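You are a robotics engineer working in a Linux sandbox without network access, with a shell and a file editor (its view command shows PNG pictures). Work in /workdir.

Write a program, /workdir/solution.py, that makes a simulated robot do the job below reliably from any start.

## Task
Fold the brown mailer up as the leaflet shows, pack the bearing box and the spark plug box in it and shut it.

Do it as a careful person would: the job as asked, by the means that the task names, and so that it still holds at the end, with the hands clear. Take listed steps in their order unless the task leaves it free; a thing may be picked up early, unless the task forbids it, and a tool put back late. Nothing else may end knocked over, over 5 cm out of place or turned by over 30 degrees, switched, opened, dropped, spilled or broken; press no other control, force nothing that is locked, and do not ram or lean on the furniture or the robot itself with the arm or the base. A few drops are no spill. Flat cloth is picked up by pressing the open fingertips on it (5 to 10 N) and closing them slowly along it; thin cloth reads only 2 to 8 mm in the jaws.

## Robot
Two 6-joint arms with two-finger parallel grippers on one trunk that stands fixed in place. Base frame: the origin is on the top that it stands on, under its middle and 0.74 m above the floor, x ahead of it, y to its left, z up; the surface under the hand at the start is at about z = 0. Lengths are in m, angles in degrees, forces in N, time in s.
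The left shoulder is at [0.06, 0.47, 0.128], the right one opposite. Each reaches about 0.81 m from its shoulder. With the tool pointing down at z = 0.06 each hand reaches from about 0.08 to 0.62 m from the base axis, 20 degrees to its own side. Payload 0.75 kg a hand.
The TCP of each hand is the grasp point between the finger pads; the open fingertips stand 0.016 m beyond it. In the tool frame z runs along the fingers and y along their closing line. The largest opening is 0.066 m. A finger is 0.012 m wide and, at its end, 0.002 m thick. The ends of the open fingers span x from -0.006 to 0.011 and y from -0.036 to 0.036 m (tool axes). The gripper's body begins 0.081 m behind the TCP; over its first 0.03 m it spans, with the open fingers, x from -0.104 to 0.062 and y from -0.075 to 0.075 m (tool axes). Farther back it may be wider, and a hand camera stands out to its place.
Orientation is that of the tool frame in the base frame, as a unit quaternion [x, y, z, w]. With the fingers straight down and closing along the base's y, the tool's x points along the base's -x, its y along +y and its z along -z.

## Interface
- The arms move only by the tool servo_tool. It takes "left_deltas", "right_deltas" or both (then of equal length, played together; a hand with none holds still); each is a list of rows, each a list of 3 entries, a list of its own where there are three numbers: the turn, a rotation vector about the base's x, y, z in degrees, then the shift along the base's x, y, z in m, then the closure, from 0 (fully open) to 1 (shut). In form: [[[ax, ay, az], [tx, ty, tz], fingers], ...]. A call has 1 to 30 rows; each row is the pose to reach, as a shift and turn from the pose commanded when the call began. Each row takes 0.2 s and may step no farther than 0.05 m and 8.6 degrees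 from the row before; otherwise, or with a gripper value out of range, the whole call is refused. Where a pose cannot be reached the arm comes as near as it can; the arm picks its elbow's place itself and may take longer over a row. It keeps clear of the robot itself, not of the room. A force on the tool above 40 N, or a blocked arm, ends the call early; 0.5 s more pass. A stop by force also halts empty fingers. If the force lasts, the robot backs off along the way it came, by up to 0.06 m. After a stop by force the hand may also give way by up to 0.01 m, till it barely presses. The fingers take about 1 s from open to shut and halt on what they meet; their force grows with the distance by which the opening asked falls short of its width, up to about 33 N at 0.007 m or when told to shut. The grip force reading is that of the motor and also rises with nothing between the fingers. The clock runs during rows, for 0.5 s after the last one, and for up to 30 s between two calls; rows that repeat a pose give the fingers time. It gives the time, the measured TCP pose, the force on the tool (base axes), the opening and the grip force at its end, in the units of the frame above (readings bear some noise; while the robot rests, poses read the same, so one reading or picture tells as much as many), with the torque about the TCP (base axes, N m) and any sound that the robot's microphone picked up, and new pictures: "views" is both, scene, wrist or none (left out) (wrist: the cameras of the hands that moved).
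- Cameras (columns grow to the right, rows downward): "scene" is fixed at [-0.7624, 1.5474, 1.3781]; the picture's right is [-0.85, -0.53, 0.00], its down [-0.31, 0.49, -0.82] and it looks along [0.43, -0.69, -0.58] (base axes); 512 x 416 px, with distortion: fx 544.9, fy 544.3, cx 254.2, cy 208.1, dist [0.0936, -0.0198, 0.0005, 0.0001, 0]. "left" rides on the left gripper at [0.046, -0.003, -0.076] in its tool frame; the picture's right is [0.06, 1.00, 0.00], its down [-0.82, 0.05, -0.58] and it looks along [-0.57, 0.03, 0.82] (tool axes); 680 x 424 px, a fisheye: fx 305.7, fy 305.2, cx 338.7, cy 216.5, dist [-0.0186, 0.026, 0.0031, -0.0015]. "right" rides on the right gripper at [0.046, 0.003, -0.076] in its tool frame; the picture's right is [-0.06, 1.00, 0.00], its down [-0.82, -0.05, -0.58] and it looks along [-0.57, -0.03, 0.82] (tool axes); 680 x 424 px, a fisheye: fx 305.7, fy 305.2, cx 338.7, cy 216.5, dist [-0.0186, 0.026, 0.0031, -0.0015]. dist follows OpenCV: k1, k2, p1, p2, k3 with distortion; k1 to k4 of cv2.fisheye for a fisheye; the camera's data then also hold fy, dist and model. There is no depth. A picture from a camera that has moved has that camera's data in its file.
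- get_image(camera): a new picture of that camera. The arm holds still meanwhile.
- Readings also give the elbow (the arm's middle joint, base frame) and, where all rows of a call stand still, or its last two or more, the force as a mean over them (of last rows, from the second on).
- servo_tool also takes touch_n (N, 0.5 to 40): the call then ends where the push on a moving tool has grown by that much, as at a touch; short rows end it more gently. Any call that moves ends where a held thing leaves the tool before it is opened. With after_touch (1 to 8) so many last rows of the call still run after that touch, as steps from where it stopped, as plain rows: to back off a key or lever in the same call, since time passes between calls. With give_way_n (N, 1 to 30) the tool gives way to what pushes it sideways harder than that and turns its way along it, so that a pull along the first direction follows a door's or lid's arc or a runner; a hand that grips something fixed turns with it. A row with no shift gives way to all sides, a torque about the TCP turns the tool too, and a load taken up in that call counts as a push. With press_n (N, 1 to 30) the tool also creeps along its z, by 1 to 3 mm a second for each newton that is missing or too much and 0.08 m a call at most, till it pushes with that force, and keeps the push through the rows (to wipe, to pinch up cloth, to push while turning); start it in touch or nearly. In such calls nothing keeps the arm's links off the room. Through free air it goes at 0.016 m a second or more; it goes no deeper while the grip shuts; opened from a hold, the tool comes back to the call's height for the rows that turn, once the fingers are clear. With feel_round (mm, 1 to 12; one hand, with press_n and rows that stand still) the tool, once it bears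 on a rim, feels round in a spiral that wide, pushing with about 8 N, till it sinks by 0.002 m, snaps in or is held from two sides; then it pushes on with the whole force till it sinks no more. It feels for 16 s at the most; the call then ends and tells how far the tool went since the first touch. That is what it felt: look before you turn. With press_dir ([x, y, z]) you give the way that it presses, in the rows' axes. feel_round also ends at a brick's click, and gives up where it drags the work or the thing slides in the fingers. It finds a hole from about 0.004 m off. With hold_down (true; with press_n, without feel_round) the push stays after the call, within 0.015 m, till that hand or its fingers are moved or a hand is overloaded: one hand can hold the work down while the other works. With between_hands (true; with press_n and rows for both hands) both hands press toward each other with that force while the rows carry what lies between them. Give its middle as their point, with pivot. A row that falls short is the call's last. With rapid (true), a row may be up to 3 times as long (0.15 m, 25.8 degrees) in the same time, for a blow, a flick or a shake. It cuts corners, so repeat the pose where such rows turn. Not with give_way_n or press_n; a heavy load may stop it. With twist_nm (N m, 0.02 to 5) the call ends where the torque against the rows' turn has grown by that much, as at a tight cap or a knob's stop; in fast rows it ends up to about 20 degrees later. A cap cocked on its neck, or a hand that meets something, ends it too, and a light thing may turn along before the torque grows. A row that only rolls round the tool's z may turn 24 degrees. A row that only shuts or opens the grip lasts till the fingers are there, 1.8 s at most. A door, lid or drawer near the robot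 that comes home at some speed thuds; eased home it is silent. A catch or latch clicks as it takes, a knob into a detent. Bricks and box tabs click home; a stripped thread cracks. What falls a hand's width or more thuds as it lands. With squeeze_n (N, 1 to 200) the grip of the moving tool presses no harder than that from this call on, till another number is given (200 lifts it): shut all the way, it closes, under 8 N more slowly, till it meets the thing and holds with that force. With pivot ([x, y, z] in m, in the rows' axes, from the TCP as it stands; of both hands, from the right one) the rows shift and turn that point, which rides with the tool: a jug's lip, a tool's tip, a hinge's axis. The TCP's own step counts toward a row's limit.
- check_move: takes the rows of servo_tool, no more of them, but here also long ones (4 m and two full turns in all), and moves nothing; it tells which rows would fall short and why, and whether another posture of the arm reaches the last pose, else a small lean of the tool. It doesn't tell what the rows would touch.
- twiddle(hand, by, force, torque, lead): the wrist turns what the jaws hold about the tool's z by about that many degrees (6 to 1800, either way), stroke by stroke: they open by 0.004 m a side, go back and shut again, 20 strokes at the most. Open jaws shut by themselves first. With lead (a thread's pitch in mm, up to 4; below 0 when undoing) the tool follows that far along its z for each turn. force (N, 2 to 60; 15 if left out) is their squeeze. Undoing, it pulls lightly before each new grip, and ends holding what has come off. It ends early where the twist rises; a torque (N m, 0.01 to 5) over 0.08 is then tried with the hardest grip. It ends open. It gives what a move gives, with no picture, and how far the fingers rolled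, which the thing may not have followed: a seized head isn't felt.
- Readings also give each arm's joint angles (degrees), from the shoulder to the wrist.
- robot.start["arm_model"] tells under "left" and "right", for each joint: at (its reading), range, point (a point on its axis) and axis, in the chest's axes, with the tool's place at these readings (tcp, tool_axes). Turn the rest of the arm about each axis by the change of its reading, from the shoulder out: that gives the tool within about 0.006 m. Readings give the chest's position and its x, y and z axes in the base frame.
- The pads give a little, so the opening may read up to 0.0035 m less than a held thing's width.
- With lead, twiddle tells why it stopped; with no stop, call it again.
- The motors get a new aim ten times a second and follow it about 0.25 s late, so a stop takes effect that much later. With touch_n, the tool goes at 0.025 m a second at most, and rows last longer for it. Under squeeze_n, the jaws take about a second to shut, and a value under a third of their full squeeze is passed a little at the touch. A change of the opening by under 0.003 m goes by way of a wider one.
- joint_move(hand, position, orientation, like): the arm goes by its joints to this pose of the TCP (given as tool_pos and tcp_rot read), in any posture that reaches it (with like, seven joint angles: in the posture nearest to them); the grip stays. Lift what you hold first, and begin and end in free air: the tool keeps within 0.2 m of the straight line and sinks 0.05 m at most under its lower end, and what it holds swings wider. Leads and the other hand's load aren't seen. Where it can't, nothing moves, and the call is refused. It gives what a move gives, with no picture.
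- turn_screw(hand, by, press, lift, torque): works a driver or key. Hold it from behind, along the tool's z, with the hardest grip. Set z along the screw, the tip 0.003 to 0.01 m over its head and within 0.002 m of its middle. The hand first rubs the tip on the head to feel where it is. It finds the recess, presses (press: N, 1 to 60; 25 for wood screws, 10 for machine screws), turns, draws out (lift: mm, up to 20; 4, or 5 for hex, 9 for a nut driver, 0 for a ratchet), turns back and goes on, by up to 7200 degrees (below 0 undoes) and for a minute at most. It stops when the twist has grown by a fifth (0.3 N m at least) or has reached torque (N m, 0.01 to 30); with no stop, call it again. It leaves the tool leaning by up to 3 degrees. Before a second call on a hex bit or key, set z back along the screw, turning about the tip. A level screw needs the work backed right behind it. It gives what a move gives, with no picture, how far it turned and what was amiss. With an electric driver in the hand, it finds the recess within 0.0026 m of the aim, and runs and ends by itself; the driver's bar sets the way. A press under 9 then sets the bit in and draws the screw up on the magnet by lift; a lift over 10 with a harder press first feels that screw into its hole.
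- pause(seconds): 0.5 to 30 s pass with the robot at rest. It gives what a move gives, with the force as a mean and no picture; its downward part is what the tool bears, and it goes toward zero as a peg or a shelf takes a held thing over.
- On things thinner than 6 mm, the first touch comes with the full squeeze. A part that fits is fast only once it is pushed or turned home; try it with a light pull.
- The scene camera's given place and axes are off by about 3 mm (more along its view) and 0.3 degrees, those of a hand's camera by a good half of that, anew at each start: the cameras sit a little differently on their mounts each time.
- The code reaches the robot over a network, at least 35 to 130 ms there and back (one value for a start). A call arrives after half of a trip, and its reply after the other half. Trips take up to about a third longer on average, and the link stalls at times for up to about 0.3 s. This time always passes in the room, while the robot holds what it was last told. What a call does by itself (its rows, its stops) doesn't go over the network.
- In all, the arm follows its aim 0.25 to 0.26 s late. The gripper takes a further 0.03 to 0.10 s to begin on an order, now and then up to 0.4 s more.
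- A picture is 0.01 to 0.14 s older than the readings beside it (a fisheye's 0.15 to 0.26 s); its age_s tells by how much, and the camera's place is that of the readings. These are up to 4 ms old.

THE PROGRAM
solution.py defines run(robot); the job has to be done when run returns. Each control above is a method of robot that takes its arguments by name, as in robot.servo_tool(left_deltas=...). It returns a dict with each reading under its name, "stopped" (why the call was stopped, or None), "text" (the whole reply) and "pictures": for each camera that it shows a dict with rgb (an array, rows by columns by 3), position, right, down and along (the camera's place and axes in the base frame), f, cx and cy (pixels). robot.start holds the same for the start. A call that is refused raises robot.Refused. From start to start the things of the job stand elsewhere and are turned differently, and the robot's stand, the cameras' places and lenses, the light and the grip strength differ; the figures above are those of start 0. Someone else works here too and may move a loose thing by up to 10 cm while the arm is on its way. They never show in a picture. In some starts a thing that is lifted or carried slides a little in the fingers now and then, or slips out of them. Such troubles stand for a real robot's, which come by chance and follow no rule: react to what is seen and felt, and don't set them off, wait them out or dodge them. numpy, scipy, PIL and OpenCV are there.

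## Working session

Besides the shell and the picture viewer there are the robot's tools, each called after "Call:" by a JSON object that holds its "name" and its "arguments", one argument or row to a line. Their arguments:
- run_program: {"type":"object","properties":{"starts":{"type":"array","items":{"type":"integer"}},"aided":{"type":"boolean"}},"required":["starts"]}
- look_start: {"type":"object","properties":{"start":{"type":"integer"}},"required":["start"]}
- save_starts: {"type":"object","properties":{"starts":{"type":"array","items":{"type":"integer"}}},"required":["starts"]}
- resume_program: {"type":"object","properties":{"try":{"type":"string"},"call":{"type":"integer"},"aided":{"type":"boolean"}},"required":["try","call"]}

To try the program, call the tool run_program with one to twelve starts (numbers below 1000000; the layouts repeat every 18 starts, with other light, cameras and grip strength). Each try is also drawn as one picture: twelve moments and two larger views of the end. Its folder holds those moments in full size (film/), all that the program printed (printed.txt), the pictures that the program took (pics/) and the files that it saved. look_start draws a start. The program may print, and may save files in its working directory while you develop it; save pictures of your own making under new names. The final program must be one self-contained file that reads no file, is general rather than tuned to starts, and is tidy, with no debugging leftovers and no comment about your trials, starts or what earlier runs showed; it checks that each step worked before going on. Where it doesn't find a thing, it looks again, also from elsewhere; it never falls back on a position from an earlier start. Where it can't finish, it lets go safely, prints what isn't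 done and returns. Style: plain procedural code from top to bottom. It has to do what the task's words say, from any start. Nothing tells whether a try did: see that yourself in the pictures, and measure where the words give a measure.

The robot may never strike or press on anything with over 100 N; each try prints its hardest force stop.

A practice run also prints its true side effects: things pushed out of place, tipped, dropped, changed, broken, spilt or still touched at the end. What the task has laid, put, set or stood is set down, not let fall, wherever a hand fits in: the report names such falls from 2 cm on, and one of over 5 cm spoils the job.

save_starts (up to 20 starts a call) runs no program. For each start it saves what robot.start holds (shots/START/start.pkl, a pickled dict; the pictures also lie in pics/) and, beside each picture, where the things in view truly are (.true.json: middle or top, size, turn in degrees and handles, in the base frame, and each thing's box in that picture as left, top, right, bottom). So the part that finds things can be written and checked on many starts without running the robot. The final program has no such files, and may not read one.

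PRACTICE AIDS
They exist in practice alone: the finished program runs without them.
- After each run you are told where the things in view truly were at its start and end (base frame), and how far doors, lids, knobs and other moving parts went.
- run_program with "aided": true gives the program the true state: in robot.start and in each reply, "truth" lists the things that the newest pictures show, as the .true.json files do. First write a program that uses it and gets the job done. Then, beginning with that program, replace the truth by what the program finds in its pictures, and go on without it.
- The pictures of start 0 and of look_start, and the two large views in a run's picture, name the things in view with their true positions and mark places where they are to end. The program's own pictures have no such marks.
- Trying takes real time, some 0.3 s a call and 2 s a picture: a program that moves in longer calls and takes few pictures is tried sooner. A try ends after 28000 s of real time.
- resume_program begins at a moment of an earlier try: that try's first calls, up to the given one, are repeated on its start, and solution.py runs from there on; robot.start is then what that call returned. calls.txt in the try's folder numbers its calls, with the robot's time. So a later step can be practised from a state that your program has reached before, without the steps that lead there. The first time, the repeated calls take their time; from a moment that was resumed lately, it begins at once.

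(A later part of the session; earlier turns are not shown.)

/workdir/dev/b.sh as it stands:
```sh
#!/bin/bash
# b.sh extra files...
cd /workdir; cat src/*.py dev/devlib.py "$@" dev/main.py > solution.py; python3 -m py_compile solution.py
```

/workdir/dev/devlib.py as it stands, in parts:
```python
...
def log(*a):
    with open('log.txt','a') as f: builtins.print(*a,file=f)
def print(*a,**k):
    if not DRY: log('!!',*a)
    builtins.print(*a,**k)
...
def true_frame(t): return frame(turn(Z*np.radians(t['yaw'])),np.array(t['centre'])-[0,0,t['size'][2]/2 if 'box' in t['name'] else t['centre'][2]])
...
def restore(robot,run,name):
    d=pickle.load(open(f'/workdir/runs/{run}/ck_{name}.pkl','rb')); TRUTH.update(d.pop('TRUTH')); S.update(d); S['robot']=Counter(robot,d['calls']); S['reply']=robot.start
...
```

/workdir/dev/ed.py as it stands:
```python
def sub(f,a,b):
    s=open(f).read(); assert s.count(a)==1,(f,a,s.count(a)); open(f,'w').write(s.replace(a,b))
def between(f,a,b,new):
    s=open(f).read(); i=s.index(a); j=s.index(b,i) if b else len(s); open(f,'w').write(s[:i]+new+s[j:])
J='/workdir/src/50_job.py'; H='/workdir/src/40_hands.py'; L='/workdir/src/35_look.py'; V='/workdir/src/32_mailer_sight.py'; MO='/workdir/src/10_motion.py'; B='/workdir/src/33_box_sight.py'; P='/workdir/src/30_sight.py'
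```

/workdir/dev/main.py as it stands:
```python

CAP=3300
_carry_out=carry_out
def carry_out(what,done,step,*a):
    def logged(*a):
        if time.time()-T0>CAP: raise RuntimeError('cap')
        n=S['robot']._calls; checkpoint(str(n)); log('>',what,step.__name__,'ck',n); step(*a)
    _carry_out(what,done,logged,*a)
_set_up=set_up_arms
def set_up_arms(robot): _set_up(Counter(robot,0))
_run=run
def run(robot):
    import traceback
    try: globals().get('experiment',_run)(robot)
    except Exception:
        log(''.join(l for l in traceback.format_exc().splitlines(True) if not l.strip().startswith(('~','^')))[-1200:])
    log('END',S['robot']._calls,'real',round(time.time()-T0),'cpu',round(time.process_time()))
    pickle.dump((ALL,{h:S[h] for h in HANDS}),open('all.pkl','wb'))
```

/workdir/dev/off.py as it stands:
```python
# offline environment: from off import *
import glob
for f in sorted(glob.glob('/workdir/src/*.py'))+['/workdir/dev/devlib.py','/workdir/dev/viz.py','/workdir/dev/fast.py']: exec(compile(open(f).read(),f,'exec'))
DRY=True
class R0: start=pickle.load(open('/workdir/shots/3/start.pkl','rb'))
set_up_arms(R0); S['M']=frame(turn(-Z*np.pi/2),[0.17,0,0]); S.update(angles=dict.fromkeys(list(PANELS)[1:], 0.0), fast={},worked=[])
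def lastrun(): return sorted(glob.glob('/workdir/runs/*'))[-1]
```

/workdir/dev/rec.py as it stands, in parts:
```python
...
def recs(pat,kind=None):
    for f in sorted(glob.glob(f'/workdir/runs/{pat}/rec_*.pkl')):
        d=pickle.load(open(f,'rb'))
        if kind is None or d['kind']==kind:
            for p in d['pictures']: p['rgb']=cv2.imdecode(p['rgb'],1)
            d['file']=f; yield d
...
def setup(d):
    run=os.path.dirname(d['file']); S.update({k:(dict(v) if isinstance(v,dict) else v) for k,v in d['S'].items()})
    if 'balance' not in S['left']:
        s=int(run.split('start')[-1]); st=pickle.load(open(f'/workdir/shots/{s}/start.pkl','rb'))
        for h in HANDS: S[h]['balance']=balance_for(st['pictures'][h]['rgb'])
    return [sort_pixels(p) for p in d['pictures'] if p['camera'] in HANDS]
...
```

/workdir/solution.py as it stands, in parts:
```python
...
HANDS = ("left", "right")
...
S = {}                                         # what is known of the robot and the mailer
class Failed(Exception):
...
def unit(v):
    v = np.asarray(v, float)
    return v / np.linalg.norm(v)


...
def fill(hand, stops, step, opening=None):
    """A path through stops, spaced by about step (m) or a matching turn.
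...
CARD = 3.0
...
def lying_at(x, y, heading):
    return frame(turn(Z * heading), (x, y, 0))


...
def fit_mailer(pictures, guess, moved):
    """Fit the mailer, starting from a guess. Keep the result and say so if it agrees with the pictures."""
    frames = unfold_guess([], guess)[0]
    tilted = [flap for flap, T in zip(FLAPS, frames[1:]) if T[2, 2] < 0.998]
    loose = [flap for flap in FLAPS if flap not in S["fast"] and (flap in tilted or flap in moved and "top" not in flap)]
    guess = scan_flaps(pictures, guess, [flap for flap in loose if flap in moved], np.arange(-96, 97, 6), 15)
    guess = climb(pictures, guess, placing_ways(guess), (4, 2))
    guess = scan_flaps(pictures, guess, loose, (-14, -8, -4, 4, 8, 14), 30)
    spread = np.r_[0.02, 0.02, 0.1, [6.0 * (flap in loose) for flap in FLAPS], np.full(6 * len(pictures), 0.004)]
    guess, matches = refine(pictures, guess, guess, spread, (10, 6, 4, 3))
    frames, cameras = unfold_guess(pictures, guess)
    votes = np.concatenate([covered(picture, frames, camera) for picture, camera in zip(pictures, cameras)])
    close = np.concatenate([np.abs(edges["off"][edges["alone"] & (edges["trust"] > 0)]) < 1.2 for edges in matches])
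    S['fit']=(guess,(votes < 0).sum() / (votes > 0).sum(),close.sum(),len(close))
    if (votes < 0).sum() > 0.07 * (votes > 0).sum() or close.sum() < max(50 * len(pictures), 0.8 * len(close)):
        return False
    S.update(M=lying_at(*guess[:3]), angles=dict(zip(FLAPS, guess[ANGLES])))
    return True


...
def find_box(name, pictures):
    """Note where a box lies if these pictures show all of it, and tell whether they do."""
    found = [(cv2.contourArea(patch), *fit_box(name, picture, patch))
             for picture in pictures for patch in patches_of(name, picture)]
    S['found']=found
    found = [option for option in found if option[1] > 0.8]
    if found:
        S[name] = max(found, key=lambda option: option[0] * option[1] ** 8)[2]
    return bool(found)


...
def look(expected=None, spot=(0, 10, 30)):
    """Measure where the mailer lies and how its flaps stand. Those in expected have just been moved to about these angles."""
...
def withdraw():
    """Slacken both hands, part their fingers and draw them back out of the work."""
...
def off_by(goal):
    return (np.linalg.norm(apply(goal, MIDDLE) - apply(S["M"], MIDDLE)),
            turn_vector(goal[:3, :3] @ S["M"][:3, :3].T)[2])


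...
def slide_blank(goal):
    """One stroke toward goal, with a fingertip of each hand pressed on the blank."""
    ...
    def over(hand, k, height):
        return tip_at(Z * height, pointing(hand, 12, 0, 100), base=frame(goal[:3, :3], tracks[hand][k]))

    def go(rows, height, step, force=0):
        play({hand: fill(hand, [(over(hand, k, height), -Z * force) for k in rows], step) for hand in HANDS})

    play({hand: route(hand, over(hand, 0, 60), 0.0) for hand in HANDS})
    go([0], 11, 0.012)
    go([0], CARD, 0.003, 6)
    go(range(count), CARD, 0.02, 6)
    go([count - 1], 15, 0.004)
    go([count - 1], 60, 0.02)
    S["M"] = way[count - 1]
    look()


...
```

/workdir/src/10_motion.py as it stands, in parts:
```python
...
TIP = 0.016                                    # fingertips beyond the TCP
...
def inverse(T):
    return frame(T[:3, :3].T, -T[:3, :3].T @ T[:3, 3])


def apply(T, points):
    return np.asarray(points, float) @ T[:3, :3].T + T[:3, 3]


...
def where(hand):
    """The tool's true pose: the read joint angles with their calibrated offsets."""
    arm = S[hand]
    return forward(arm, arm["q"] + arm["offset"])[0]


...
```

```bash
cd /workdir/dev && cat devlib.py | head -70; grep -E "^>" ../runs/080_start38/log.txt | head -5; sed -n '/> turn the blank/,/> fold the back/p' ../runs/080_start38/log.txt | cut -c1-150
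```

```text
# ---------------------------------------------------------------- DEV
import pickle, os, sys, time, builtins
np.set_printoptions(suppress=True, linewidth=200, precision=3)
T0=time.time(); RECORD=[]; ALL=[]; TRUTH={}; DRY=False; STAGE=[0]
def log(*a):
    with open('log.txt','a') as f: builtins.print(*a,file=f)
def print(*a,**k):
    if not DRY: log('!!',*a)
    builtins.print(*a,**k)
def short(n): return ''.join(w[0] for w in n.split()) if ' ' in n else n
def true_frame(t): return frame(turn(Z*np.radians(t['yaw'])),np.array(t['centre'])-[0,0,t['size'][2]/2 if 'box' in t['name'] else t['centre'][2]])
def true_angles(): return {n:t['now'] for n,t in TRUTH.items() if 'now' in t}
class Counter:
    def __init__(s,r,n): s._r=r; s._calls=n; s.start=r.start; s.Refused=r.Refused; s.take(r.start)
    def take(s,out):
        for t in out.get('truth',[]): TRUTH[t['name'].replace('brown mailer ','')]=dict(t,call=s._calls)
    def __getattr__(s,k):
        f=getattr(s._r,k)
        def g(**kw):
            out=f(**kw); s._calls+=1; s.take(out)
            fr=sys._getframe(1); names=[]
            while fr and len(names)<7: names.append(f'{fr.f_code.co_name}:{fr.f_lineno}'); fr=fr.f_back
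            ALL.append((s._calls,k,names,{h:S[h]['goal'] for h in HANDS},S.get('M'),{a:b for a,b in out.items() if a not in('pictures','truth','text')}))
            if out.get('heard') or out.get('stopped'): log('   ',s._calls,out.get('heard') or '',(out.get('stopped') or '')[:110])
            return out
        return g
def checkpoint(name):
    d={k:v for k,v in S.items() if k not in('robot','reply')}; d['calls']=S['robot']._calls; d['TRUTH']=dict(TRUTH)
    pickle.dump(d,open(f'ck_{name}.pkl','wb'))
def restore(robot,run,name):
    d=pickle.load(open(f'/workdir/runs/{run}/ck_{name}.pkl','rb')); TRUTH.update(d.pop('TRUTH')); S.update(d); S['robot']=Counter(robot,d['calls']); S['reply']=robot.start
def state_line(tag,A,M):
    return f"{tag} n={S['robot']._calls} t={S['reply']['time']:.0f} r={time.time()-T0:.0f} ({M[0,3]*1000:.0f},{M[1,3]*1000:.0f},{np.degrees(np.arctan2(M[1,0],M[0,0])):.0f}) "+' '.join(f'{short(n)}={a:.0f}' for n,a in A.items() if abs(a-SHOWN.get(n,0))>2.5 and not SHOWN.update({n:a}))
SHOWN={}
def caller():
    fr=sys._getframe(2)
    while fr.f_code.co_name in('look','look_again','record'): fr=fr.f_back
    return fr.f_code.co_name
def record(kind,pictures,*args):
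    slim=[{k:(cv2.imencode('.png',v)[1] if k=='rgb' else v) for k,v in p.items() if k not in('colours','light','red','votes')} for p in pictures]
    st={k:(dict(v) if isinstance(v,dict) else v) for k,v in S.items() if k not in('robot','reply')}
    pickle.dump(dict(kind=kind,tag=caller(),pictures=slim,args=args,S=st,truth=dict(TRUTH),call=S['robot']._calls),open(f"rec_{S['robot']._calls:04d}_{len(RECORD):03d}.pkl",'wb')); RECORD.append(1)
> move the bearing box aside put_aside ck 18
> move the spark plug box aside put_aside ck 33
> turn the blank round place ck 48
> turn the blank round place ck 72
> fold the back wall start_back_wall ck 91
> turn the blank round place ck 48
  slide_blank n=58 t=119 (198,27,135) e(2,0,0.4) [2% 289/292] 
    63  stopped in row 14 (right hand): the force on the tool passed its limit at 40 N (the readings are from after th
!! turn the blank round: stopped in row 14 (right hand): the force on the tool passed its limit at 40 N (the readings are from after the stop); the co
  carry_out n=72 t=156 (125,52,174) e(3,-0,0.0) [2% 276/281] 
> turn the blank round place ck 72
  slide_blank n=82 t=183 (144,36,-140) e(1,-1,0.0) [2% 294/298] 
  slide_blank n=91 t=207 (126,5,-91) e(-0,-1,0.7) [2% 299/303] 
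> fold the back wall start_back_wall ck 91
```

```bash
cd /workdir/dev && python3 - <<'EOF'
from ed import *
sub(J,"""    def go(rows, height, step, force=0):
        play({hand: fill(hand, [(over(hand, k, height), -Z * force) for k in rows], step) for hand in HANDS})
""","""    def stop(hand, k, height, press, drag):
        return over(hand, k, height), drag * unit(np.gradient(tracks[hand], axis=0)[k] + 1e-9) - press * Z

    def go(rows, height, step, press=0, drag=0):
        play({hand: fill(hand, [stop(hand, k, height, press, drag) for k in rows], step) for hand in HANDS})
""")
sub(J,"go(range(count), CARD, 0.02, 6)","go(range(count), CARD, 0.02, 6, 3)")
# debug hooks leave the source
sub(V,"    S['fit']=(guess,(votes < 0).sum() / (votes > 0).sum(),close.sum(),len(close))\n","")
sub(B,"    S['found']=found\n","")
EOF
cat > hooks.py <<'EOF'
import sys
def hooked(s):
    s=s.replace("    if (votes < 0).sum() > 0.07","    S['fit']=(guess,(votes < 0).sum() / (votes > 0).sum(),close.sum(),len(close))\n    if (votes < 0).sum() > 0.07")
    return s.replace("    found = [option for option in found if","    S['found']=found\n    found = [option for option in found if")
if __name__=='__main__': sys.stdout.write(hooked(sys.stdin.read()))
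EOF
sed -i 's#cat src/\*.py dev/devlib.py "$@" dev/main.py > solution.py#cat src/*.py dev/devlib.py "$@" dev/main.py | python3 dev/hooks.py > solution.py#' b.sh
sed -i 's#exec(compile(open(f).read(),f#exec(compile(__import__("hooks").hooked(open(f).read()),f#' off.py
cat > exp.py <<'EOF'
_play=play
def play(paths,**k):
    if len(paths)==2 and all(len(p)>12 and p[5][1].any() for p in paths.values()):
        n=min(map(len,paths.values())); 
        if DRAG==0: paths={h:[(a,f*Z,o) for a,f,o in p] for h,p in paths.items()}
        out={h:[] for h in HANDS}
        try:
            for i in range(0,n,6):
                _play({h:p[i:i+6] if i+6<n else p[i:] for h,p in paths.items()})
                for h in HANDS: F=np.array(S['reply'][h+'_contact_force']); out[h].append(f'{np.hypot(*F[:2]):.0f}/{F[2]:.0f}')
        finally:
            for h in HANDS: log('   ',h,*out[h])
    else: _play(paths,**k)
def experiment(robot):
    global DRAG
    restore(robot,'080_start38','48')
    for DRAG,(x,y,a) in ((1,(0.13,0,-90)),(1,(0.2,0.02,125)),(0,(0.13,0,-90)),(0,(0.2,0.02,125))):
        log('DRAG',DRAG); goal=lying_at(x,y,np.radians(a))
        for _ in range(5):
            d,an=off_by(goal)
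            if d<0.015 and abs(an)<0.09: break
            try: slide_blank(goal)
            except Failed as e: log(e); withdraw(); look()
EOF
./b.sh dev/aided.py dev/exp.py
```

```text
(no output)
```

Call:
{"name": "resume_program", "arguments": {
  "try": "080_start38",
  "call": 48,
  "aided": true
}}

```text
start 38: the program ran to its end; ended at 494 s after 179 calls; force stops 1, the hardest at 40 N; side effects: none; picture: runs/081_start38/film.png
truly, at the start (base frame, m): brown mailer middle [0.179, 0.071, 0.002], turned 113.0 degrees; bearing box middle [0.228, 0.32, 0.009], turned -46.0 degrees; brown mailer inside top [0.175, 0.07, 0.003], turned 113.0 degrees; spark plug box middle [0.179, -0.283, 0.011], turned 137.0 degrees; brown mailer left front ear middle [0.304, 0.0, 0.002], turned to -0.0 degrees (shut 90.0, open 0.0); brown mailer left wall top middle [0.242, -0.076, 0.002], turned to 0.0 degrees (shut 90.0, open 0.0); brown mailer left outer wall middle [0.228, -0.044, 0.002], turned to -0.0 degrees (shut 90.0, open 0.0); brown mailer left inner wall middle [0.255, -0.107, 0.002], turned to 0.0 degrees (shut 90.0, open 0.0); brown mailer front wall middle [0.26, 0.106, 0.002], turned to 0.0 degrees (shut 90.0, open 0.0); brown mailer left back ear middle [0.144, -0.068, 0.002], turned to 0.0 degrees (shut 90.0, open 0.0); brown mailer back wall middle [0.098, 0.037, 0.002], turned to -0.0 degrees (shut 90.0, open 0.0); brown mailer left lid wing middle [0.059, -0.094, 0.002], turned to 0.0 degrees (shut 90.0, open 0.0); brown mailer right front ear middle [0.214, 0.211, 0.002], turned to -0.0 degrees (shut 90.0, open 0.0); brown mailer lid middle [0.019, 0.003, 0.002], turned to -0.0 degrees (shut 90.0, open 0.0); brown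 mailer right outer wall middle [0.13, 0.187, 0.002], turned to -0.0 degrees (shut 90.0, open 0.0); brown mailer right back ear middle [0.054, 0.143, 0.002], turned to 0.0 degrees (shut 90.0, open 0.0)
truly, at the end (base frame, m): brown mailer middle [0.202, 0.02, 0.002], turned 126.0 degrees; bearing box middle [0.213, 0.344, 0.009], turned -1.0 degrees; brown mailer inside top [0.198, 0.018, 0.003], turned 126.0 degrees; spark plug box middle [0.207, -0.347, 0.011], turned 0.0 degrees; brown mailer right front ear middle [0.203, 0.164, 0.002], turned to 0.1 degrees (shut 90.0, open 0.0); brown mailer left lid wing middle [0.123, -0.168, 0.002], turned to 0.4 degrees (shut 90.0, open 0.0); brown mailer right wall top middle [0.107, 0.149, 0.002], turned to -0.2 degrees (shut 90.0, open 0.0); brown mailer right outer wall middle [0.128, 0.121, 0.002], turned to 0.0 degrees (shut 90.0, open 0.0); brown mailer left back ear middle [0.2, -0.124, 0.002], turned to 0.3 degrees (shut 90.0, open 0.0); brown mailer right inner wall middle [0.087, 0.177, 0.002], turned to 0.2 degrees (shut 90.0, open 0.0); brown mailer lid middle [0.061, -0.083, 0.002], turned to -0.0 degrees (shut 90.0, open 0.0); brown mailer back wall middle [0.131, -0.032, 0.002], turned to 0.0 degrees (shut 90.0, open 0.0); brown mailer front wall middle [0.272, 0.072, 0.002], turned to 0.1 degrees (shut 90.0, open 0.0); brown mailer left outer wall middle [0.276, -0.081, 0.002], turned to 0.0 degrees (shut 90.0, open 0.0); brown mailer right back ear middle [0.064, 0.062, 0.002], turned to 0.3 degrees (shut 90.0, open 0.0); brown mailer left wall top middle [0.296, -0.109, 0.002], turned to -0.1 degrees (shut 90.0, open 0.0)
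truly, parts that move: brown mailer left front ear turns from 90 (shut) to 0 (open) degrees: -0 at the start, -0.1 to 0.2 on the way, 0.2 at the end; brown mailer left wall top turns from 90 (shut) to 0 (open) degrees: 0 at the start, -0.5 to 0.1 on the way, -0.1 at the end; brown mailer left outer wall turns from 90 (shut) to 0 (open) degrees: -0 at the start, -0.1 to 0.1 on the way, 0 at the end; brown mailer left inner wall turns from 90 (shut) to 0 (open) degrees: 0 at the start, 0 to 0.6 on the way, 0.2 at the end; brown mailer front wall turns from 90 (shut) to 0 (open) degrees: 0 at the start, 0 to 0.2 on the way, 0.1 at the end; brown mailer left back ear turns from 90 (shut) to 0 (open) degrees: 0 at the start, 0 to 0.3 on the way, 0.3 at the end; brown mailer back wall turns from 90 (shut) to 0 (open) degrees: -0 at the start, -0.1 to -0 on the way, 0 at the end; brown mailer left lid wing turns from 90 (shut) to 0 (open) degrees: 0 at the start, 0 to 0.4 on the way, 0.4 at the end
```

```bash
cd /workdir && cut -c1-150 runs/081_start38/log.txt
```

```text
DRAG 1
    left 6/5 7/9 5/8 5/8
    right 4/7 1/5 7/4 2/7
  slide_blank n=61 t=122 (191,26,134) e(2,0,0.4) [2% 283/288] 
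    left 11/11 8/9 8/10 9/12 5/8 3/7 4/4
    right 8/10 8/4 3/4 3/-2 2/0 5/-0 5/2
  slide_blank n=76 t=157 (91,46,175) e(1,1,0.8) [2% 278/280] 
    left 3/8 3/8 4/8 7/11 7/5 4/6 11/3
    right 3/8 4/2 5/4 8/2 4/8 8/3 1/3
  slide_blank n=91 t=191 (130,22,-142) e(1,-2,0.4) [2% 278/284] 
    left 2/6 5/8 5/8 6/7 3/6
    right 4/5 5/9 2/7 4/3 1/4
  slide_blank n=104 t=220 (121,2,-95) e(-0,-1,0.1) [2% 297/301] 
DRAG 1
    left 4/8 3/8 3/5 2/7 2/5 1/7 5/7
    right 4/4 10/10 4/6 5/3 6/4 3/7 3/7
  slide_blank n=119 t=254 (163,47,-177) e(3,-0,0.8) [2% 290/294] 
    left 10/3 2/7 6/6 5/5 4/8 8/8
    right 5/1 6/5 4/1 5/7 2/7 2/8
  slide_blank n=133 t=284 (199,29,133) e(2,-0,0.4) [2% 291/294] 
  slide_blank n=142 t=304 (202,24,126) e(2,0,0.8) [2% 293/297] 
DRAG 0
    151  stopped in row 6 (right hand): the force on the tool passed its limit at 40 N (the readings are from after the
    left 14/11 3/6 5/4 4/6 5/7
    right 7/9 5/8 2/-1 2/0 2/2
stopped in row 6 (right hand): the force on the tool passed its limit at 40 N (the readings are from after the stop); the commanded pose is now the me
  experiment n=160 t=346 (118,65,158) e(2,1,0.3) [2% 287/291] 
    left 6/10 3/10 9/11 9/12 7/10 4/8 9/8 9/4
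    right 6/8 5/8 8/9 7/10 5/10 6/10 1/8 4/8
  slide_blank n=176 t=382 (147,38,-143) e(1,-2,0.3) [2% 290/294] 
    left 6/9 7/11 7/11 4/6 5/3
    right 7/4 7/7 6/7 2/8 6/8
  slide_blank n=189 t=410 (125,5,-91) e(-1,-1,0.6) [2% 291/299] 
DRAG 0
    left 4/7 5/7 3/14 2/10 11/7 20/6
    right 13/7 3/4 4/2 9/6 7/3 4/0
  slide_blank n=203 t=441 (164,17,-155) e(1,-1,-0.2) [2% 276/280] 
    left 3/4 8/5 14/3 14/4 19/6 14/6 8/7
    right 4/3 3/5 3/3 3/4 7/3 9/2 11/3
  slide_blank n=218 t=473 (195,20,139) e(2,0,0.8) [2% 281/283] 
  slide_blank n=227 t=494 (200,21,127) e(2,1,0.7) [2% 293/294] 
END 227 real 390 cpu 9
```

```bash
cd /workdir/dev && cat > exp.py <<'EOF'
_play=play
def play(paths,**k):
    if len(paths)==2 and all(p[-1][1].any() for p in paths.values()):
        paths={h:[(a,f*(DRAG/3,DRAG/3,PRESS/6),o) for a,f,o in p] for h,p in paths.items()}
    _play(paths,**k)
_look=look
def look(*a,**k):
    M=S['M']; _look(*a,**k); d,an=off_by(M); log(f'        lag {d*1000:.0f} mm {np.degrees(an):.0f} deg')
def experiment(robot):
    global DRAG,PRESS
    restore(robot,'080_start38','48')
    for PRESS,DRAG in ((9,4),(6,3),(9,2)):
      for x,y,a in ((0.13,0,-90),(0.175,0.07,113)):
        log('PRESS',PRESS,'DRAG',DRAG); goal=lying_at(x,y,np.radians(a))
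        for _ in range(4):
            d,an=off_by(goal)
            if d<0.015 and abs(an)<0.09: break
            try: slide_blank(goal)
            except Failed as e: log(str(e)[:50]); withdraw(); look(); 
EOF
./b.sh dev/aided.py dev/exp.py
```

```text
(no output)
```

Call:
{"name": "resume_program", "arguments": {
  "try": "080_start38",
  "call": 48,
  "aided": true
}}

```text
start 38: the program ran to its end; ended at 626 s after 201 calls; force stops 2, the hardest at 40 N; side effects: none; picture: runs/082_start38/film.png
truly, at the start (base frame, m): brown mailer middle [0.179, 0.071, 0.002], turned 113.0 degrees; bearing box middle [0.228, 0.32, 0.009], turned -46.0 degrees; brown mailer inside top [0.175, 0.07, 0.003], turned 113.0 degrees; spark plug box middle [0.179, -0.283, 0.011], turned 137.0 degrees; brown mailer left front ear middle [0.304, 0.0, 0.002], turned to -0.0 degrees (shut 90.0, open 0.0); brown mailer left wall top middle [0.242, -0.076, 0.002], turned to 0.0 degrees (shut 90.0, open 0.0); brown mailer left outer wall middle [0.228, -0.044, 0.002], turned to -0.0 degrees (shut 90.0, open 0.0); brown mailer left inner wall middle [0.255, -0.107, 0.002], turned to 0.0 degrees (shut 90.0, open 0.0); brown mailer front wall middle [0.26, 0.106, 0.002], turned to 0.0 degrees (shut 90.0, open 0.0); brown mailer left back ear middle [0.144, -0.068, 0.002], turned to 0.0 degrees (shut 90.0, open 0.0); brown mailer back wall middle [0.098, 0.037, 0.002], turned to -0.0 degrees (shut 90.0, open 0.0); brown mailer left lid wing middle [0.059, -0.094, 0.002], turned to 0.0 degrees (shut 90.0, open 0.0); brown mailer right front ear middle [0.214, 0.211, 0.002], turned to -0.0 degrees (shut 90.0, open 0.0); brown mailer lid middle [0.019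, 0.003, 0.002], turned to -0.0 degrees (shut 90.0, open 0.0); brown mailer right outer wall middle [0.13, 0.187, 0.002], turned to -0.0 degrees (shut 90.0, open 0.0); brown mailer right back ear middle [0.054, 0.143, 0.002], turned to 0.0 degrees (shut 90.0, open 0.0)
truly, at the end (base frame, m): brown mailer middle [0.181, 0.068, 0.002], turned 116.0 degrees; bearing box middle [0.213, 0.344, 0.009], turned -1.0 degrees; brown mailer inside top [0.177, 0.066, 0.003], turned 116.0 degrees; spark plug box middle [0.207, -0.347, 0.011], turned 0.0 degrees; brown mailer right outer wall middle [0.126, 0.181, 0.002], turned to 0.1 degrees (shut 90.0, open 0.0); brown mailer right wall top middle [0.111, 0.212, 0.002], turned to -0.2 degrees (shut 90.0, open 0.0); brown mailer right front ear middle [0.209, 0.209, 0.002], turned to -0.0 degrees (shut 90.0, open 0.0); brown mailer right inner wall middle [0.096, 0.243, 0.002], turned to 0.2 degrees (shut 90.0, open 0.0); brown mailer right back ear middle [0.053, 0.134, 0.002], turned to 0.3 degrees (shut 90.0, open 0.0); brown mailer left back ear middle [0.152, -0.073, 0.002], turned to 0.3 degrees (shut 90.0, open 0.0); brown mailer front wall middle [0.26, 0.106, 0.002], turned to -0.0 degrees (shut 90.0, open 0.0); brown mailer left lid wing middle [0.069, -0.103, 0.002], turned to 0.0 degrees (shut 90.0, open 0.0); brown mailer left inner wall middle [0.265, -0.107, 0.002], turned to 0.1 degrees (shut 90.0, open 0.0); brown mailer left wall top middle [0.25, -0.076, 0.002], turned to -0.1 degrees (shut 90.0, open 0.0); brown mailer back wall middle [0.101, 0.03, 0.002], turned to 0.0 degrees (shut 90.0, open 0.0); brown mailer left outer wall middle [0.235, -0.045, 0.002], turned to 0.0 degrees (shut 90.0, open 0.0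)
truly, parts that move: brown mailer left front ear turns from 90 (shut) to 0 (open) degrees: -0 at the start, -0 to 0.4 on the way, 0.4 at the end; brown mailer left wall top turns from 90 (shut) to 0 (open) degrees: 0 at the start, -0.7 to 0 on the way, -0.1 at the end; brown mailer left outer wall turns from 90 (shut) to 0 (open) degrees: -0 at the start, -0.1 to 0.1 on the way, 0 at the end; brown mailer left inner wall turns from 90 (shut) to 0 (open) degrees: 0 at the start, 0 to 0.9 on the way, 0.1 at the end; brown mailer front wall turns from 90 (shut) to 0 (open) degrees: 0 at the start, 0 to 0.2 on the way, -0 at the end; brown mailer left back ear turns from 90 (shut) to 0 (open) degrees: 0 at the start, 0 to 0.3 on the way, 0.3 at the end; brown mailer back wall turns from 90 (shut) to 0 (open) degrees: -0 at the start, -0.1 to -0 on the way, 0 at the end; brown mailer left lid wing turns from 90 (shut) to 0 (open) degrees: 0 at the start, -0.1 to 0.4 on the way, 0 at the end
```

```bash
cd /workdir && cut -c1-100 runs/082_start38/log.txt | paste -sd' ' | sed 's/PRESS/\nPRESS/g; s/  */ /g; s/\[[^]]*\]//g; s/slide_blank n=[0-9]* t=[0-9]*//g; s/look n=[0-9]* t=[0-9]*//g; s/e([^)]*)//g'
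```

```text
PRESS 9 DRAG 4  (196,30,136)   lag 6 mm 1 deg 63 stopped in row 9 (right hand): the force on the tool passed its limit at 40 N (the readings stopped in row 9 (right hand): the force on the to experiment n=72 t=155 (137,58,167)   lag 44 mm -31 deg  (135,29,-138)   lag 10 mm 13 deg  (127,3,-91)   lag 4 mm 3 deg 
PRESS 9 DRAG 4  (121,92,-156)   lag 2 mm -4 deg  (154,91,135)   lag 15 mm -12 deg  (179,72,115)   lag 4 mm -4 deg 
PRESS 6 DRAG 3  (193,26,134)   lag 8 mm 3 deg  (70,61,160)   lag 116 mm 55 deg  (92,44,177)   lag 86 mm 34 deg  (125,19,-142)   lag 27 mm 16 deg 
PRESS 6 DRAG 3  (150,86,139)   lag 14 mm -14 deg  (174,71,117)   lag 1 mm -5 deg 
PRESS 9 DRAG 2  (197,27,137)   lag 3 mm 2 deg 192 stopped in row 10 (right hand): the force on the tool passed its limit at 40 N (the reading stopped in row 10 (right hand): the force on the t experiment n=201 t=502 (146,51,176)   lag 28 mm -40 deg  (141,33,-137)   lag 6 mm 11 deg  (126,5,-91)   lag 6 mm 3 deg 
PRESS 9 DRAG 2  (122,90,-155)   lag 4 mm -5 deg  (163,86,134)   lag 5 mm -12 deg  (179,69,116)   lag 6 mm -4 deg END 249 real 444 cpu 12
```

```bash
cd /workdir && ls runs/082_start38/pics | grep png | head -30 | tr '\n' ' '; ls runs/082_start38/film; cd dev; python3 - <<'EOF'
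from rec import *
ims=[]
for d in recs('082_start38','follow'):
    if d['call'] in (72,201):
        ims+= [np.uint8(np.clip(p['colours'][...,::-1]*1.2,0,255)) for p in setup(d)]
        for k,t in d['truth'].items():
            if 'wall' not in k and 'ear' not in k and 'wing' not in k: print(k,t.get('centre'),t.get('size'),t.get('yaw'))
cv2.imwrite('/workdir/view/a.png',np.vstack([np.hstack(ims[:2]),np.hstack(ims[2:4])]))
EOF
```

```text
063_right.png 076_left.png 077_right.png 094_left.png 095_right.png 106_left.png 107_right.png 117_left.png 118_right.png 129_left.png 130_right.png 141_left.png 142_right.png 151_left.png 152_right.png 162_left.png 163_right.png 174_left.png 175_right.png 185_left.png 186_right.png 196_left.png 197_right.png 208_left.png 209_right.png 217_left.png 218_right.png 227_left.png 228_right.png 243_left.png 00_90s.png
01_110s.png
02_135s.png
03_164s.png
04_200s.png
05_242s.png
06_284s.png
07_335s.png
08_397s.png
09_472s.png
10_557s.png
11_626s.png
brown mailer [0.139, 0.058, 0.002] [0.186, 0.113, 0.003] 166.0
inside None [0.142, 0.086] 166.0
spark plug box [0.207, -0.347, 0.011] [0.088, 0.024, 0.021] 0.0
lid [0.097, -0.111, 0.002] None None
tuck flap [0.078, -0.192, 0.002] None None
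brown mailer [0.149, 0.051, 0.002] [0.186, 0.113, 0.003] 176.0
inside None [0.142, 0.086] 176.0
spark plug box [0.207, -0.347, 0.011] [0.088, 0.024, 0.021] 0.0
lid [0.136, -0.123, 0.002] None None
tuck flap [0.129, -0.206, 0.002] None None
```

View /workdir/view/a.png

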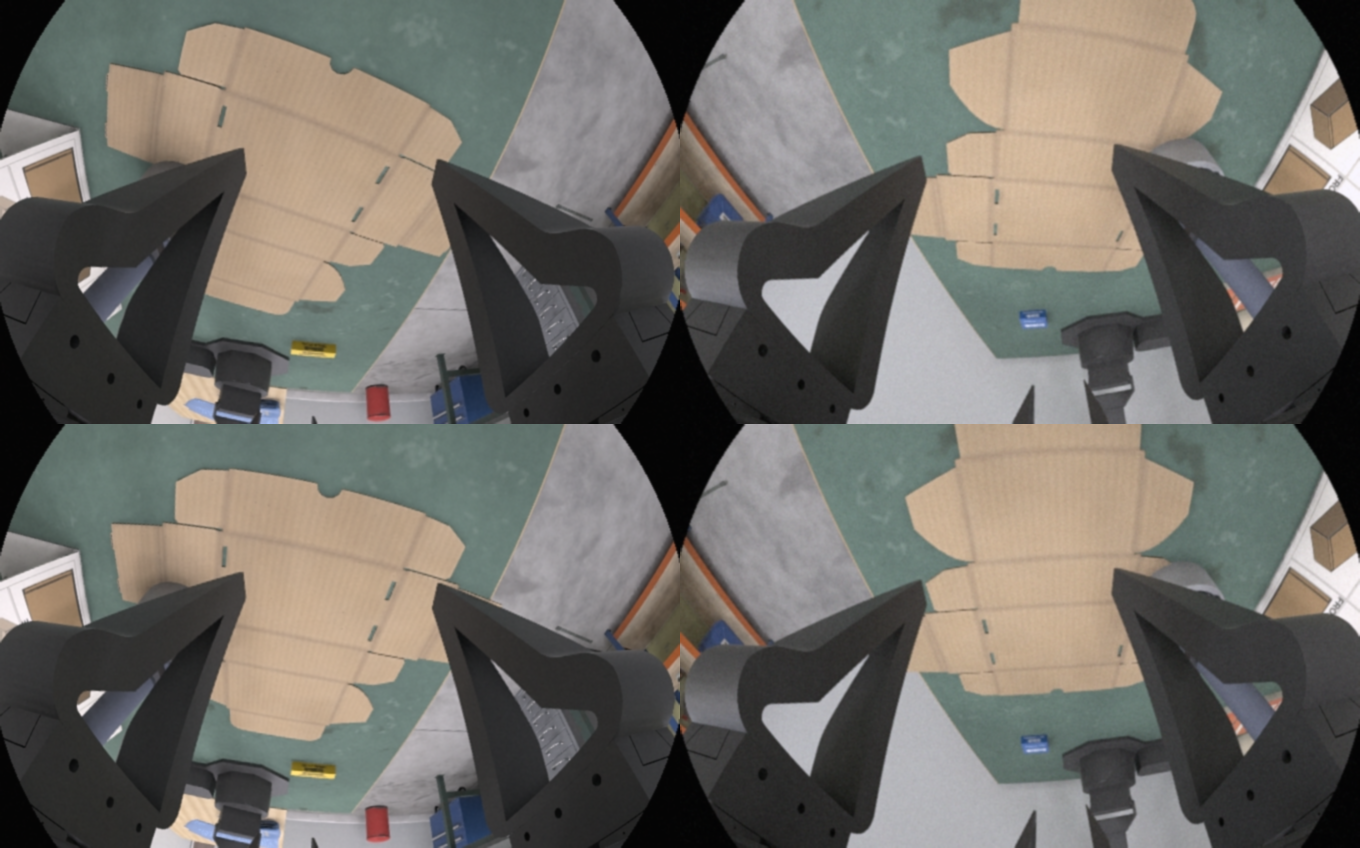

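```bash
cd /workdir/dev && cat > exp.py <<'EOF'
_play=play; WATCH=False; DRAG=1; PRESS=7; LEAN=(12,0)
def play(paths,**k):
    if len(paths)==2 and all(p[-1][1].any() for p in paths.values()):
        paths={h:[(a,f*(DRAG/3,DRAG/3,PRESS/6),o) for a,f,o in p] for h,p in paths.items()}
        n=min(map(len,paths.values()))
        if WATCH and n>12:
            out={h:[] for h in HANDS}
            try:
                for i in range(0,n,5):
                    _play({h:p[i:i+5] if i+5<n else p[i:] for h,p in paths.items()}); S['robot'].get_image(camera='scene'); T=true_frame(TRUTH['brown mailer'])
                    for h in HANDS:
                        F=np.array(S['reply'][h+'_contact_force']); p=1000*apply(inverse(T)@where(h),[0.00275,0,TIP]); out[h].append(f'({p[0]:.0f},{p[1]:.0f},{p[2]:.0f}) {np.hypot(*F[:2]):.0f}/{F[2]:.0f}')
            finally:
                for h in HANDS: log('   ',h[0],*out[h])
            return
    _play(paths,**k)
_pointing=pointing
def pointing(h,o,b,c): return _pointing(h,*LEAN,c) if WATCH else _pointing(h,o,b,c)
def go_to(x,y,a,n=3):
    goal=lying_at(x,y,np.radians(a))
    for _ in range(n):
        d,an=off_by(goal)
        if d<0.012 and abs(an)<0.09: break
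        try: slide_blank(goal)
        except Failed as e: log(str(e)[:50]); withdraw(); look()
def experiment(robot):
    global DRAG,PRESS,WATCH,LEAN
    restore(robot,'080_start38','48')
    for P,D,L in ((6,0,(12,0)),(6,0,(0,0)),(6,0,(0,-12)),(6,0,(20,-18))):
        WATCH=False; DRAG=1; PRESS=7; go_to(0.197,0.027,136)
        PRESS,DRAG,LEAN,WATCH=P,D,L,True; log('TEST',P,D,L); go_to(0.13,0,-90,1)
EOF
./b.sh dev/aided.py dev/exp.py
```

```text
(no output)
```

Call:
{"name": "resume_program", "arguments": {
  "try": "080_start38",
  "call": 48,
  "aided": true
}}

```text
start 38: the program ran to its end; ended at 393 s after 159 calls; force stops 1, the hardest at 40 N; side effects: none; picture: runs/083_start38/film.png
truly, at the start (base frame, m): brown mailer middle [0.179, 0.071, 0.002], turned 113.0 degrees; bearing box middle [0.228, 0.32, 0.009], turned -46.0 degrees; brown mailer inside top [0.175, 0.07, 0.003], turned 113.0 degrees; spark plug box middle [0.179, -0.283, 0.011], turned 137.0 degrees; brown mailer left front ear middle [0.304, 0.0, 0.002], turned to -0.0 degrees (shut 90.0, open 0.0); brown mailer left wall top middle [0.242, -0.076, 0.002], turned to 0.0 degrees (shut 90.0, open 0.0); brown mailer left outer wall middle [0.228, -0.044, 0.002], turned to -0.0 degrees (shut 90.0, open 0.0); brown mailer left inner wall middle [0.255, -0.107, 0.002], turned to 0.0 degrees (shut 90.0, open 0.0); brown mailer front wall middle [0.26, 0.106, 0.002], turned to 0.0 degrees (shut 90.0, open 0.0); brown mailer left back ear middle [0.144, -0.068, 0.002], turned to 0.0 degrees (shut 90.0, open 0.0); brown mailer back wall middle [0.098, 0.037, 0.002], turned to -0.0 degrees (shut 90.0, open 0.0); brown mailer left lid wing middle [0.059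, -0.094, 0.002], turned to 0.0 degrees (shut 90.0, open 0.0); brown mailer right front ear middle [0.214, 0.211, 0.002], turned to -0.0 degrees (shut 90.0, open 0.0); brown mailer lid middle [0.019, 0.003, 0.002], turned to -0.0 degrees (shut 90.0, open 0.0); brown mailer right outer wall middle [0.13, 0.187, 0.002], turned to -0.0 degrees (shut 90.0, open 0.0); brown mailer right back ear middle [0.054, 0.143, 0.002], turned to 0.0 degrees (shut 90.0, open 0.0)
truly, at the end (base frame, m): brown mailer middle [0.14, 0.039, 0.002], turned -148.0 degrees; bearing box middle [0.213, 0.344, 0.009], turned -1.0 degrees; brown mailer inside top [0.142, 0.036, 0.003], turned -148.0 degrees; spark plug box middle [0.207, -0.347, 0.011], turned 0.0 degrees; brown mailer right lid wing middle [0.141, -0.165, 0.002], turned to 0.4 degrees (shut 90.0, open 0.0); brown mailer left front ear middle [0.192, 0.173, 0.002], turned to 0.2 degrees (shut 90.0, open 0.0); brown mailer front wall middle [0.094, 0.114, 0.002], turned to 0.0 degrees (shut 90.0, open 0.0); brown mailer right back ear middle [0.087, -0.095, 0.002], turned to 0.4 degrees (shut 90.0, open 0.0); brown mailer lid middle [0.231, -0.109, 0.002], turned to 0.0 degrees (shut 90.0, open 0.0); brown mailer left outer wall middle [0.246, 0.105, 0.002], turned to 0.1 degrees (shut 90.0, open 0.0); brown mailer tuck flap middle [0.274, -0.18, 0.002], turned to -0.0 degrees (shut 90.0, open 0.0); brown mailer left wall top middle [0.276, 0.123, 0.002], turned to -0.1 degrees (shut 90.0, open 0.0); brown mailer back wall middle [0.186, -0.036, 0.002], turned to -0.0 degrees (shut 90.0, open 0.0); brown mailer left inner wall middle [0.305, 0.141, 0.002], turned to 0.2 degrees (shut 90.0, open 0.0); brown mailer right outer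 wall middle [0.033, -0.026, 0.002], turned to 0.0 degrees (shut 90.0, open 0.0); brown mailer right front ear middle [-0.004, 0.053, 0.002], turned to 0.7 degrees (shut 90.0, open 0.0)
truly, parts that move: brown mailer left front ear turns from 90 (shut) to 0 (open) degrees: -0 at the start, -0 to 0.2 on the way, 0.2 at the end; brown mailer left wall top turns from 90 (shut) to 0 (open) degrees: 0 at the start, -0.4 to 0 on the way, -0.1 at the end; brown mailer left outer wall turns from 90 (shut) to 0 (open) degrees: -0 at the start, -0 to 0.1 on the way, 0.1 at the end; brown mailer left inner wall turns from 90 (shut) to 0 (open) degrees: 0 at the start, 0 to 0.5 on the way, 0.2 at the end; brown mailer front wall turns from 90 (shut) to 0 (open) degrees: 0 at the start, 0 to 0.1 on the way, 0 at the end; brown mailer left back ear turns from 90 (shut) to 0 (open) degrees: 0 at the start, 0 to 0.3 on the way, 0.3 at the end; brown mailer back wall turns from 90 (shut) to 0 (open) degrees: -0 at the start, -0 to -0 on the way, -0 at the end; brown mailer left lid wing turns from 90 (shut) to 0 (open) degrees: 0 at the start, -0.1 to 0.4 on the way, 0.4 at the end
```

```bash
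cd /workdir && cut -c1-200 runs/083_start38/log.txt | sed 's/\[[^]]*\]//g; s/n=[0-9]* t=[0-9]*//g'
```

```text
  slide_blank  (196,24,134) e(1,-0,0.4)  
TEST 6 0 (12, 0)
    73  stopped in row 5 (right hand): the force on the tool passed its limit at 40 N (the readings are from after the
    l (-38,-92,3) 13/11 (-35,-93,3) 12/11 (-31,-94,3) 5/7 (-30,-94,3) 5/3 (-30,-93,3) 5/8 (-27,-94,3) 5/8
    r (-47,260,3) 5/3 (-61,261,3) 4/4 (-72,260,3) 6/6 (-81,259,3) 5/7 (-120,251,-0) 4/7 (-173,229,-1) 7/-0
stopped in row 5 (right hand): the force on the to
  go_to  (114,52,172) e(3,0,0.2)  
  slide_blank  (194,31,138) e(2,-0,0.4)  
TEST 6 0 (0, 0)
    l (-41,-94,3) 10/8 (-34,-96,3) 14/10 (-28,-97,3) 6/8 (-23,-98,3) 4/8 (-16,-98,3) 8/10 (-11,-98,3) 6/14 (-6,-98,3) 6/5 (-0,-97,3) 7/4 (3,-98,3) 6/5
    r (34,261,3) 2/4 (19,264,3) 3/4 (1,267,3) 4/8 (-12,266,3) 4/7 (-21,266,2) 4/6 (-27,264,2) 7/6 (-35,262,2) 10/6 (-46,259,2) 7/8 (-52,256,2) 10/6
  slide_blank  (144,33,-147) e(1,-1,0.7)  
  slide_blank  (190,33,147) e(2,0,0.9)  
  slide_blank  (195,28,138) e(1,0,0.3)  
TEST 6 0 (0, -12)
    l (-40,-93,4) 10/10 (-36,-94,4) 4/6 (-29,-96,4) 3/5 (-22,-95,4) 4/4 (-17,-95,4) 5/3 (-10,-93,4) 5/5 (-2,-92,4) 3/8 (2,-90,4) 9/4 (7,-90,4) 8/4
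    r (37,259,4) 3/4 (25,265,4) 4/4 (8,268,4) 4/5 (-9,270,4) 3/4 (-29,269,3) 2/3 (-40,269,3) 4/4 (-49,267,3) 6/6 (-55,266,3) 3/9 (-63,263,2) 1/10
  slide_blank  (138,40,-149) e(1,-1,0.5)  
  slide_blank  (194,30,148) e(2,1,0.6)  
  slide_blank  (195,26,138) e(1,0,0.1)  
TEST 6 0 (20, -18)
    l (-37,-94,5) 2/6 (-33,-95,5) 8/8 (-28,-95,5) 6/11 (-21,-96,5) 5/8 (-15,-96,5) 4/6 (-10,-94,5) 5/5 (-5,-93,5) 3/10 (0,-91,5) 4/5 (5,-91,4) 7/4
    r (36,260,5) 10/7 (22,265,5) 7/4 (8,269,4) 4/2 (-10,271,5) 3/1 (-27,269,4) 3/1 (-34,270,4) 2/3 (-43,267,4) 4/8 (-50,267,4) 2/8 (-58,265,3) 8/9
  slide_blank  (138,40,-148) e(1,-2,-0.2)  
END 207 real 410 cpu 6
```

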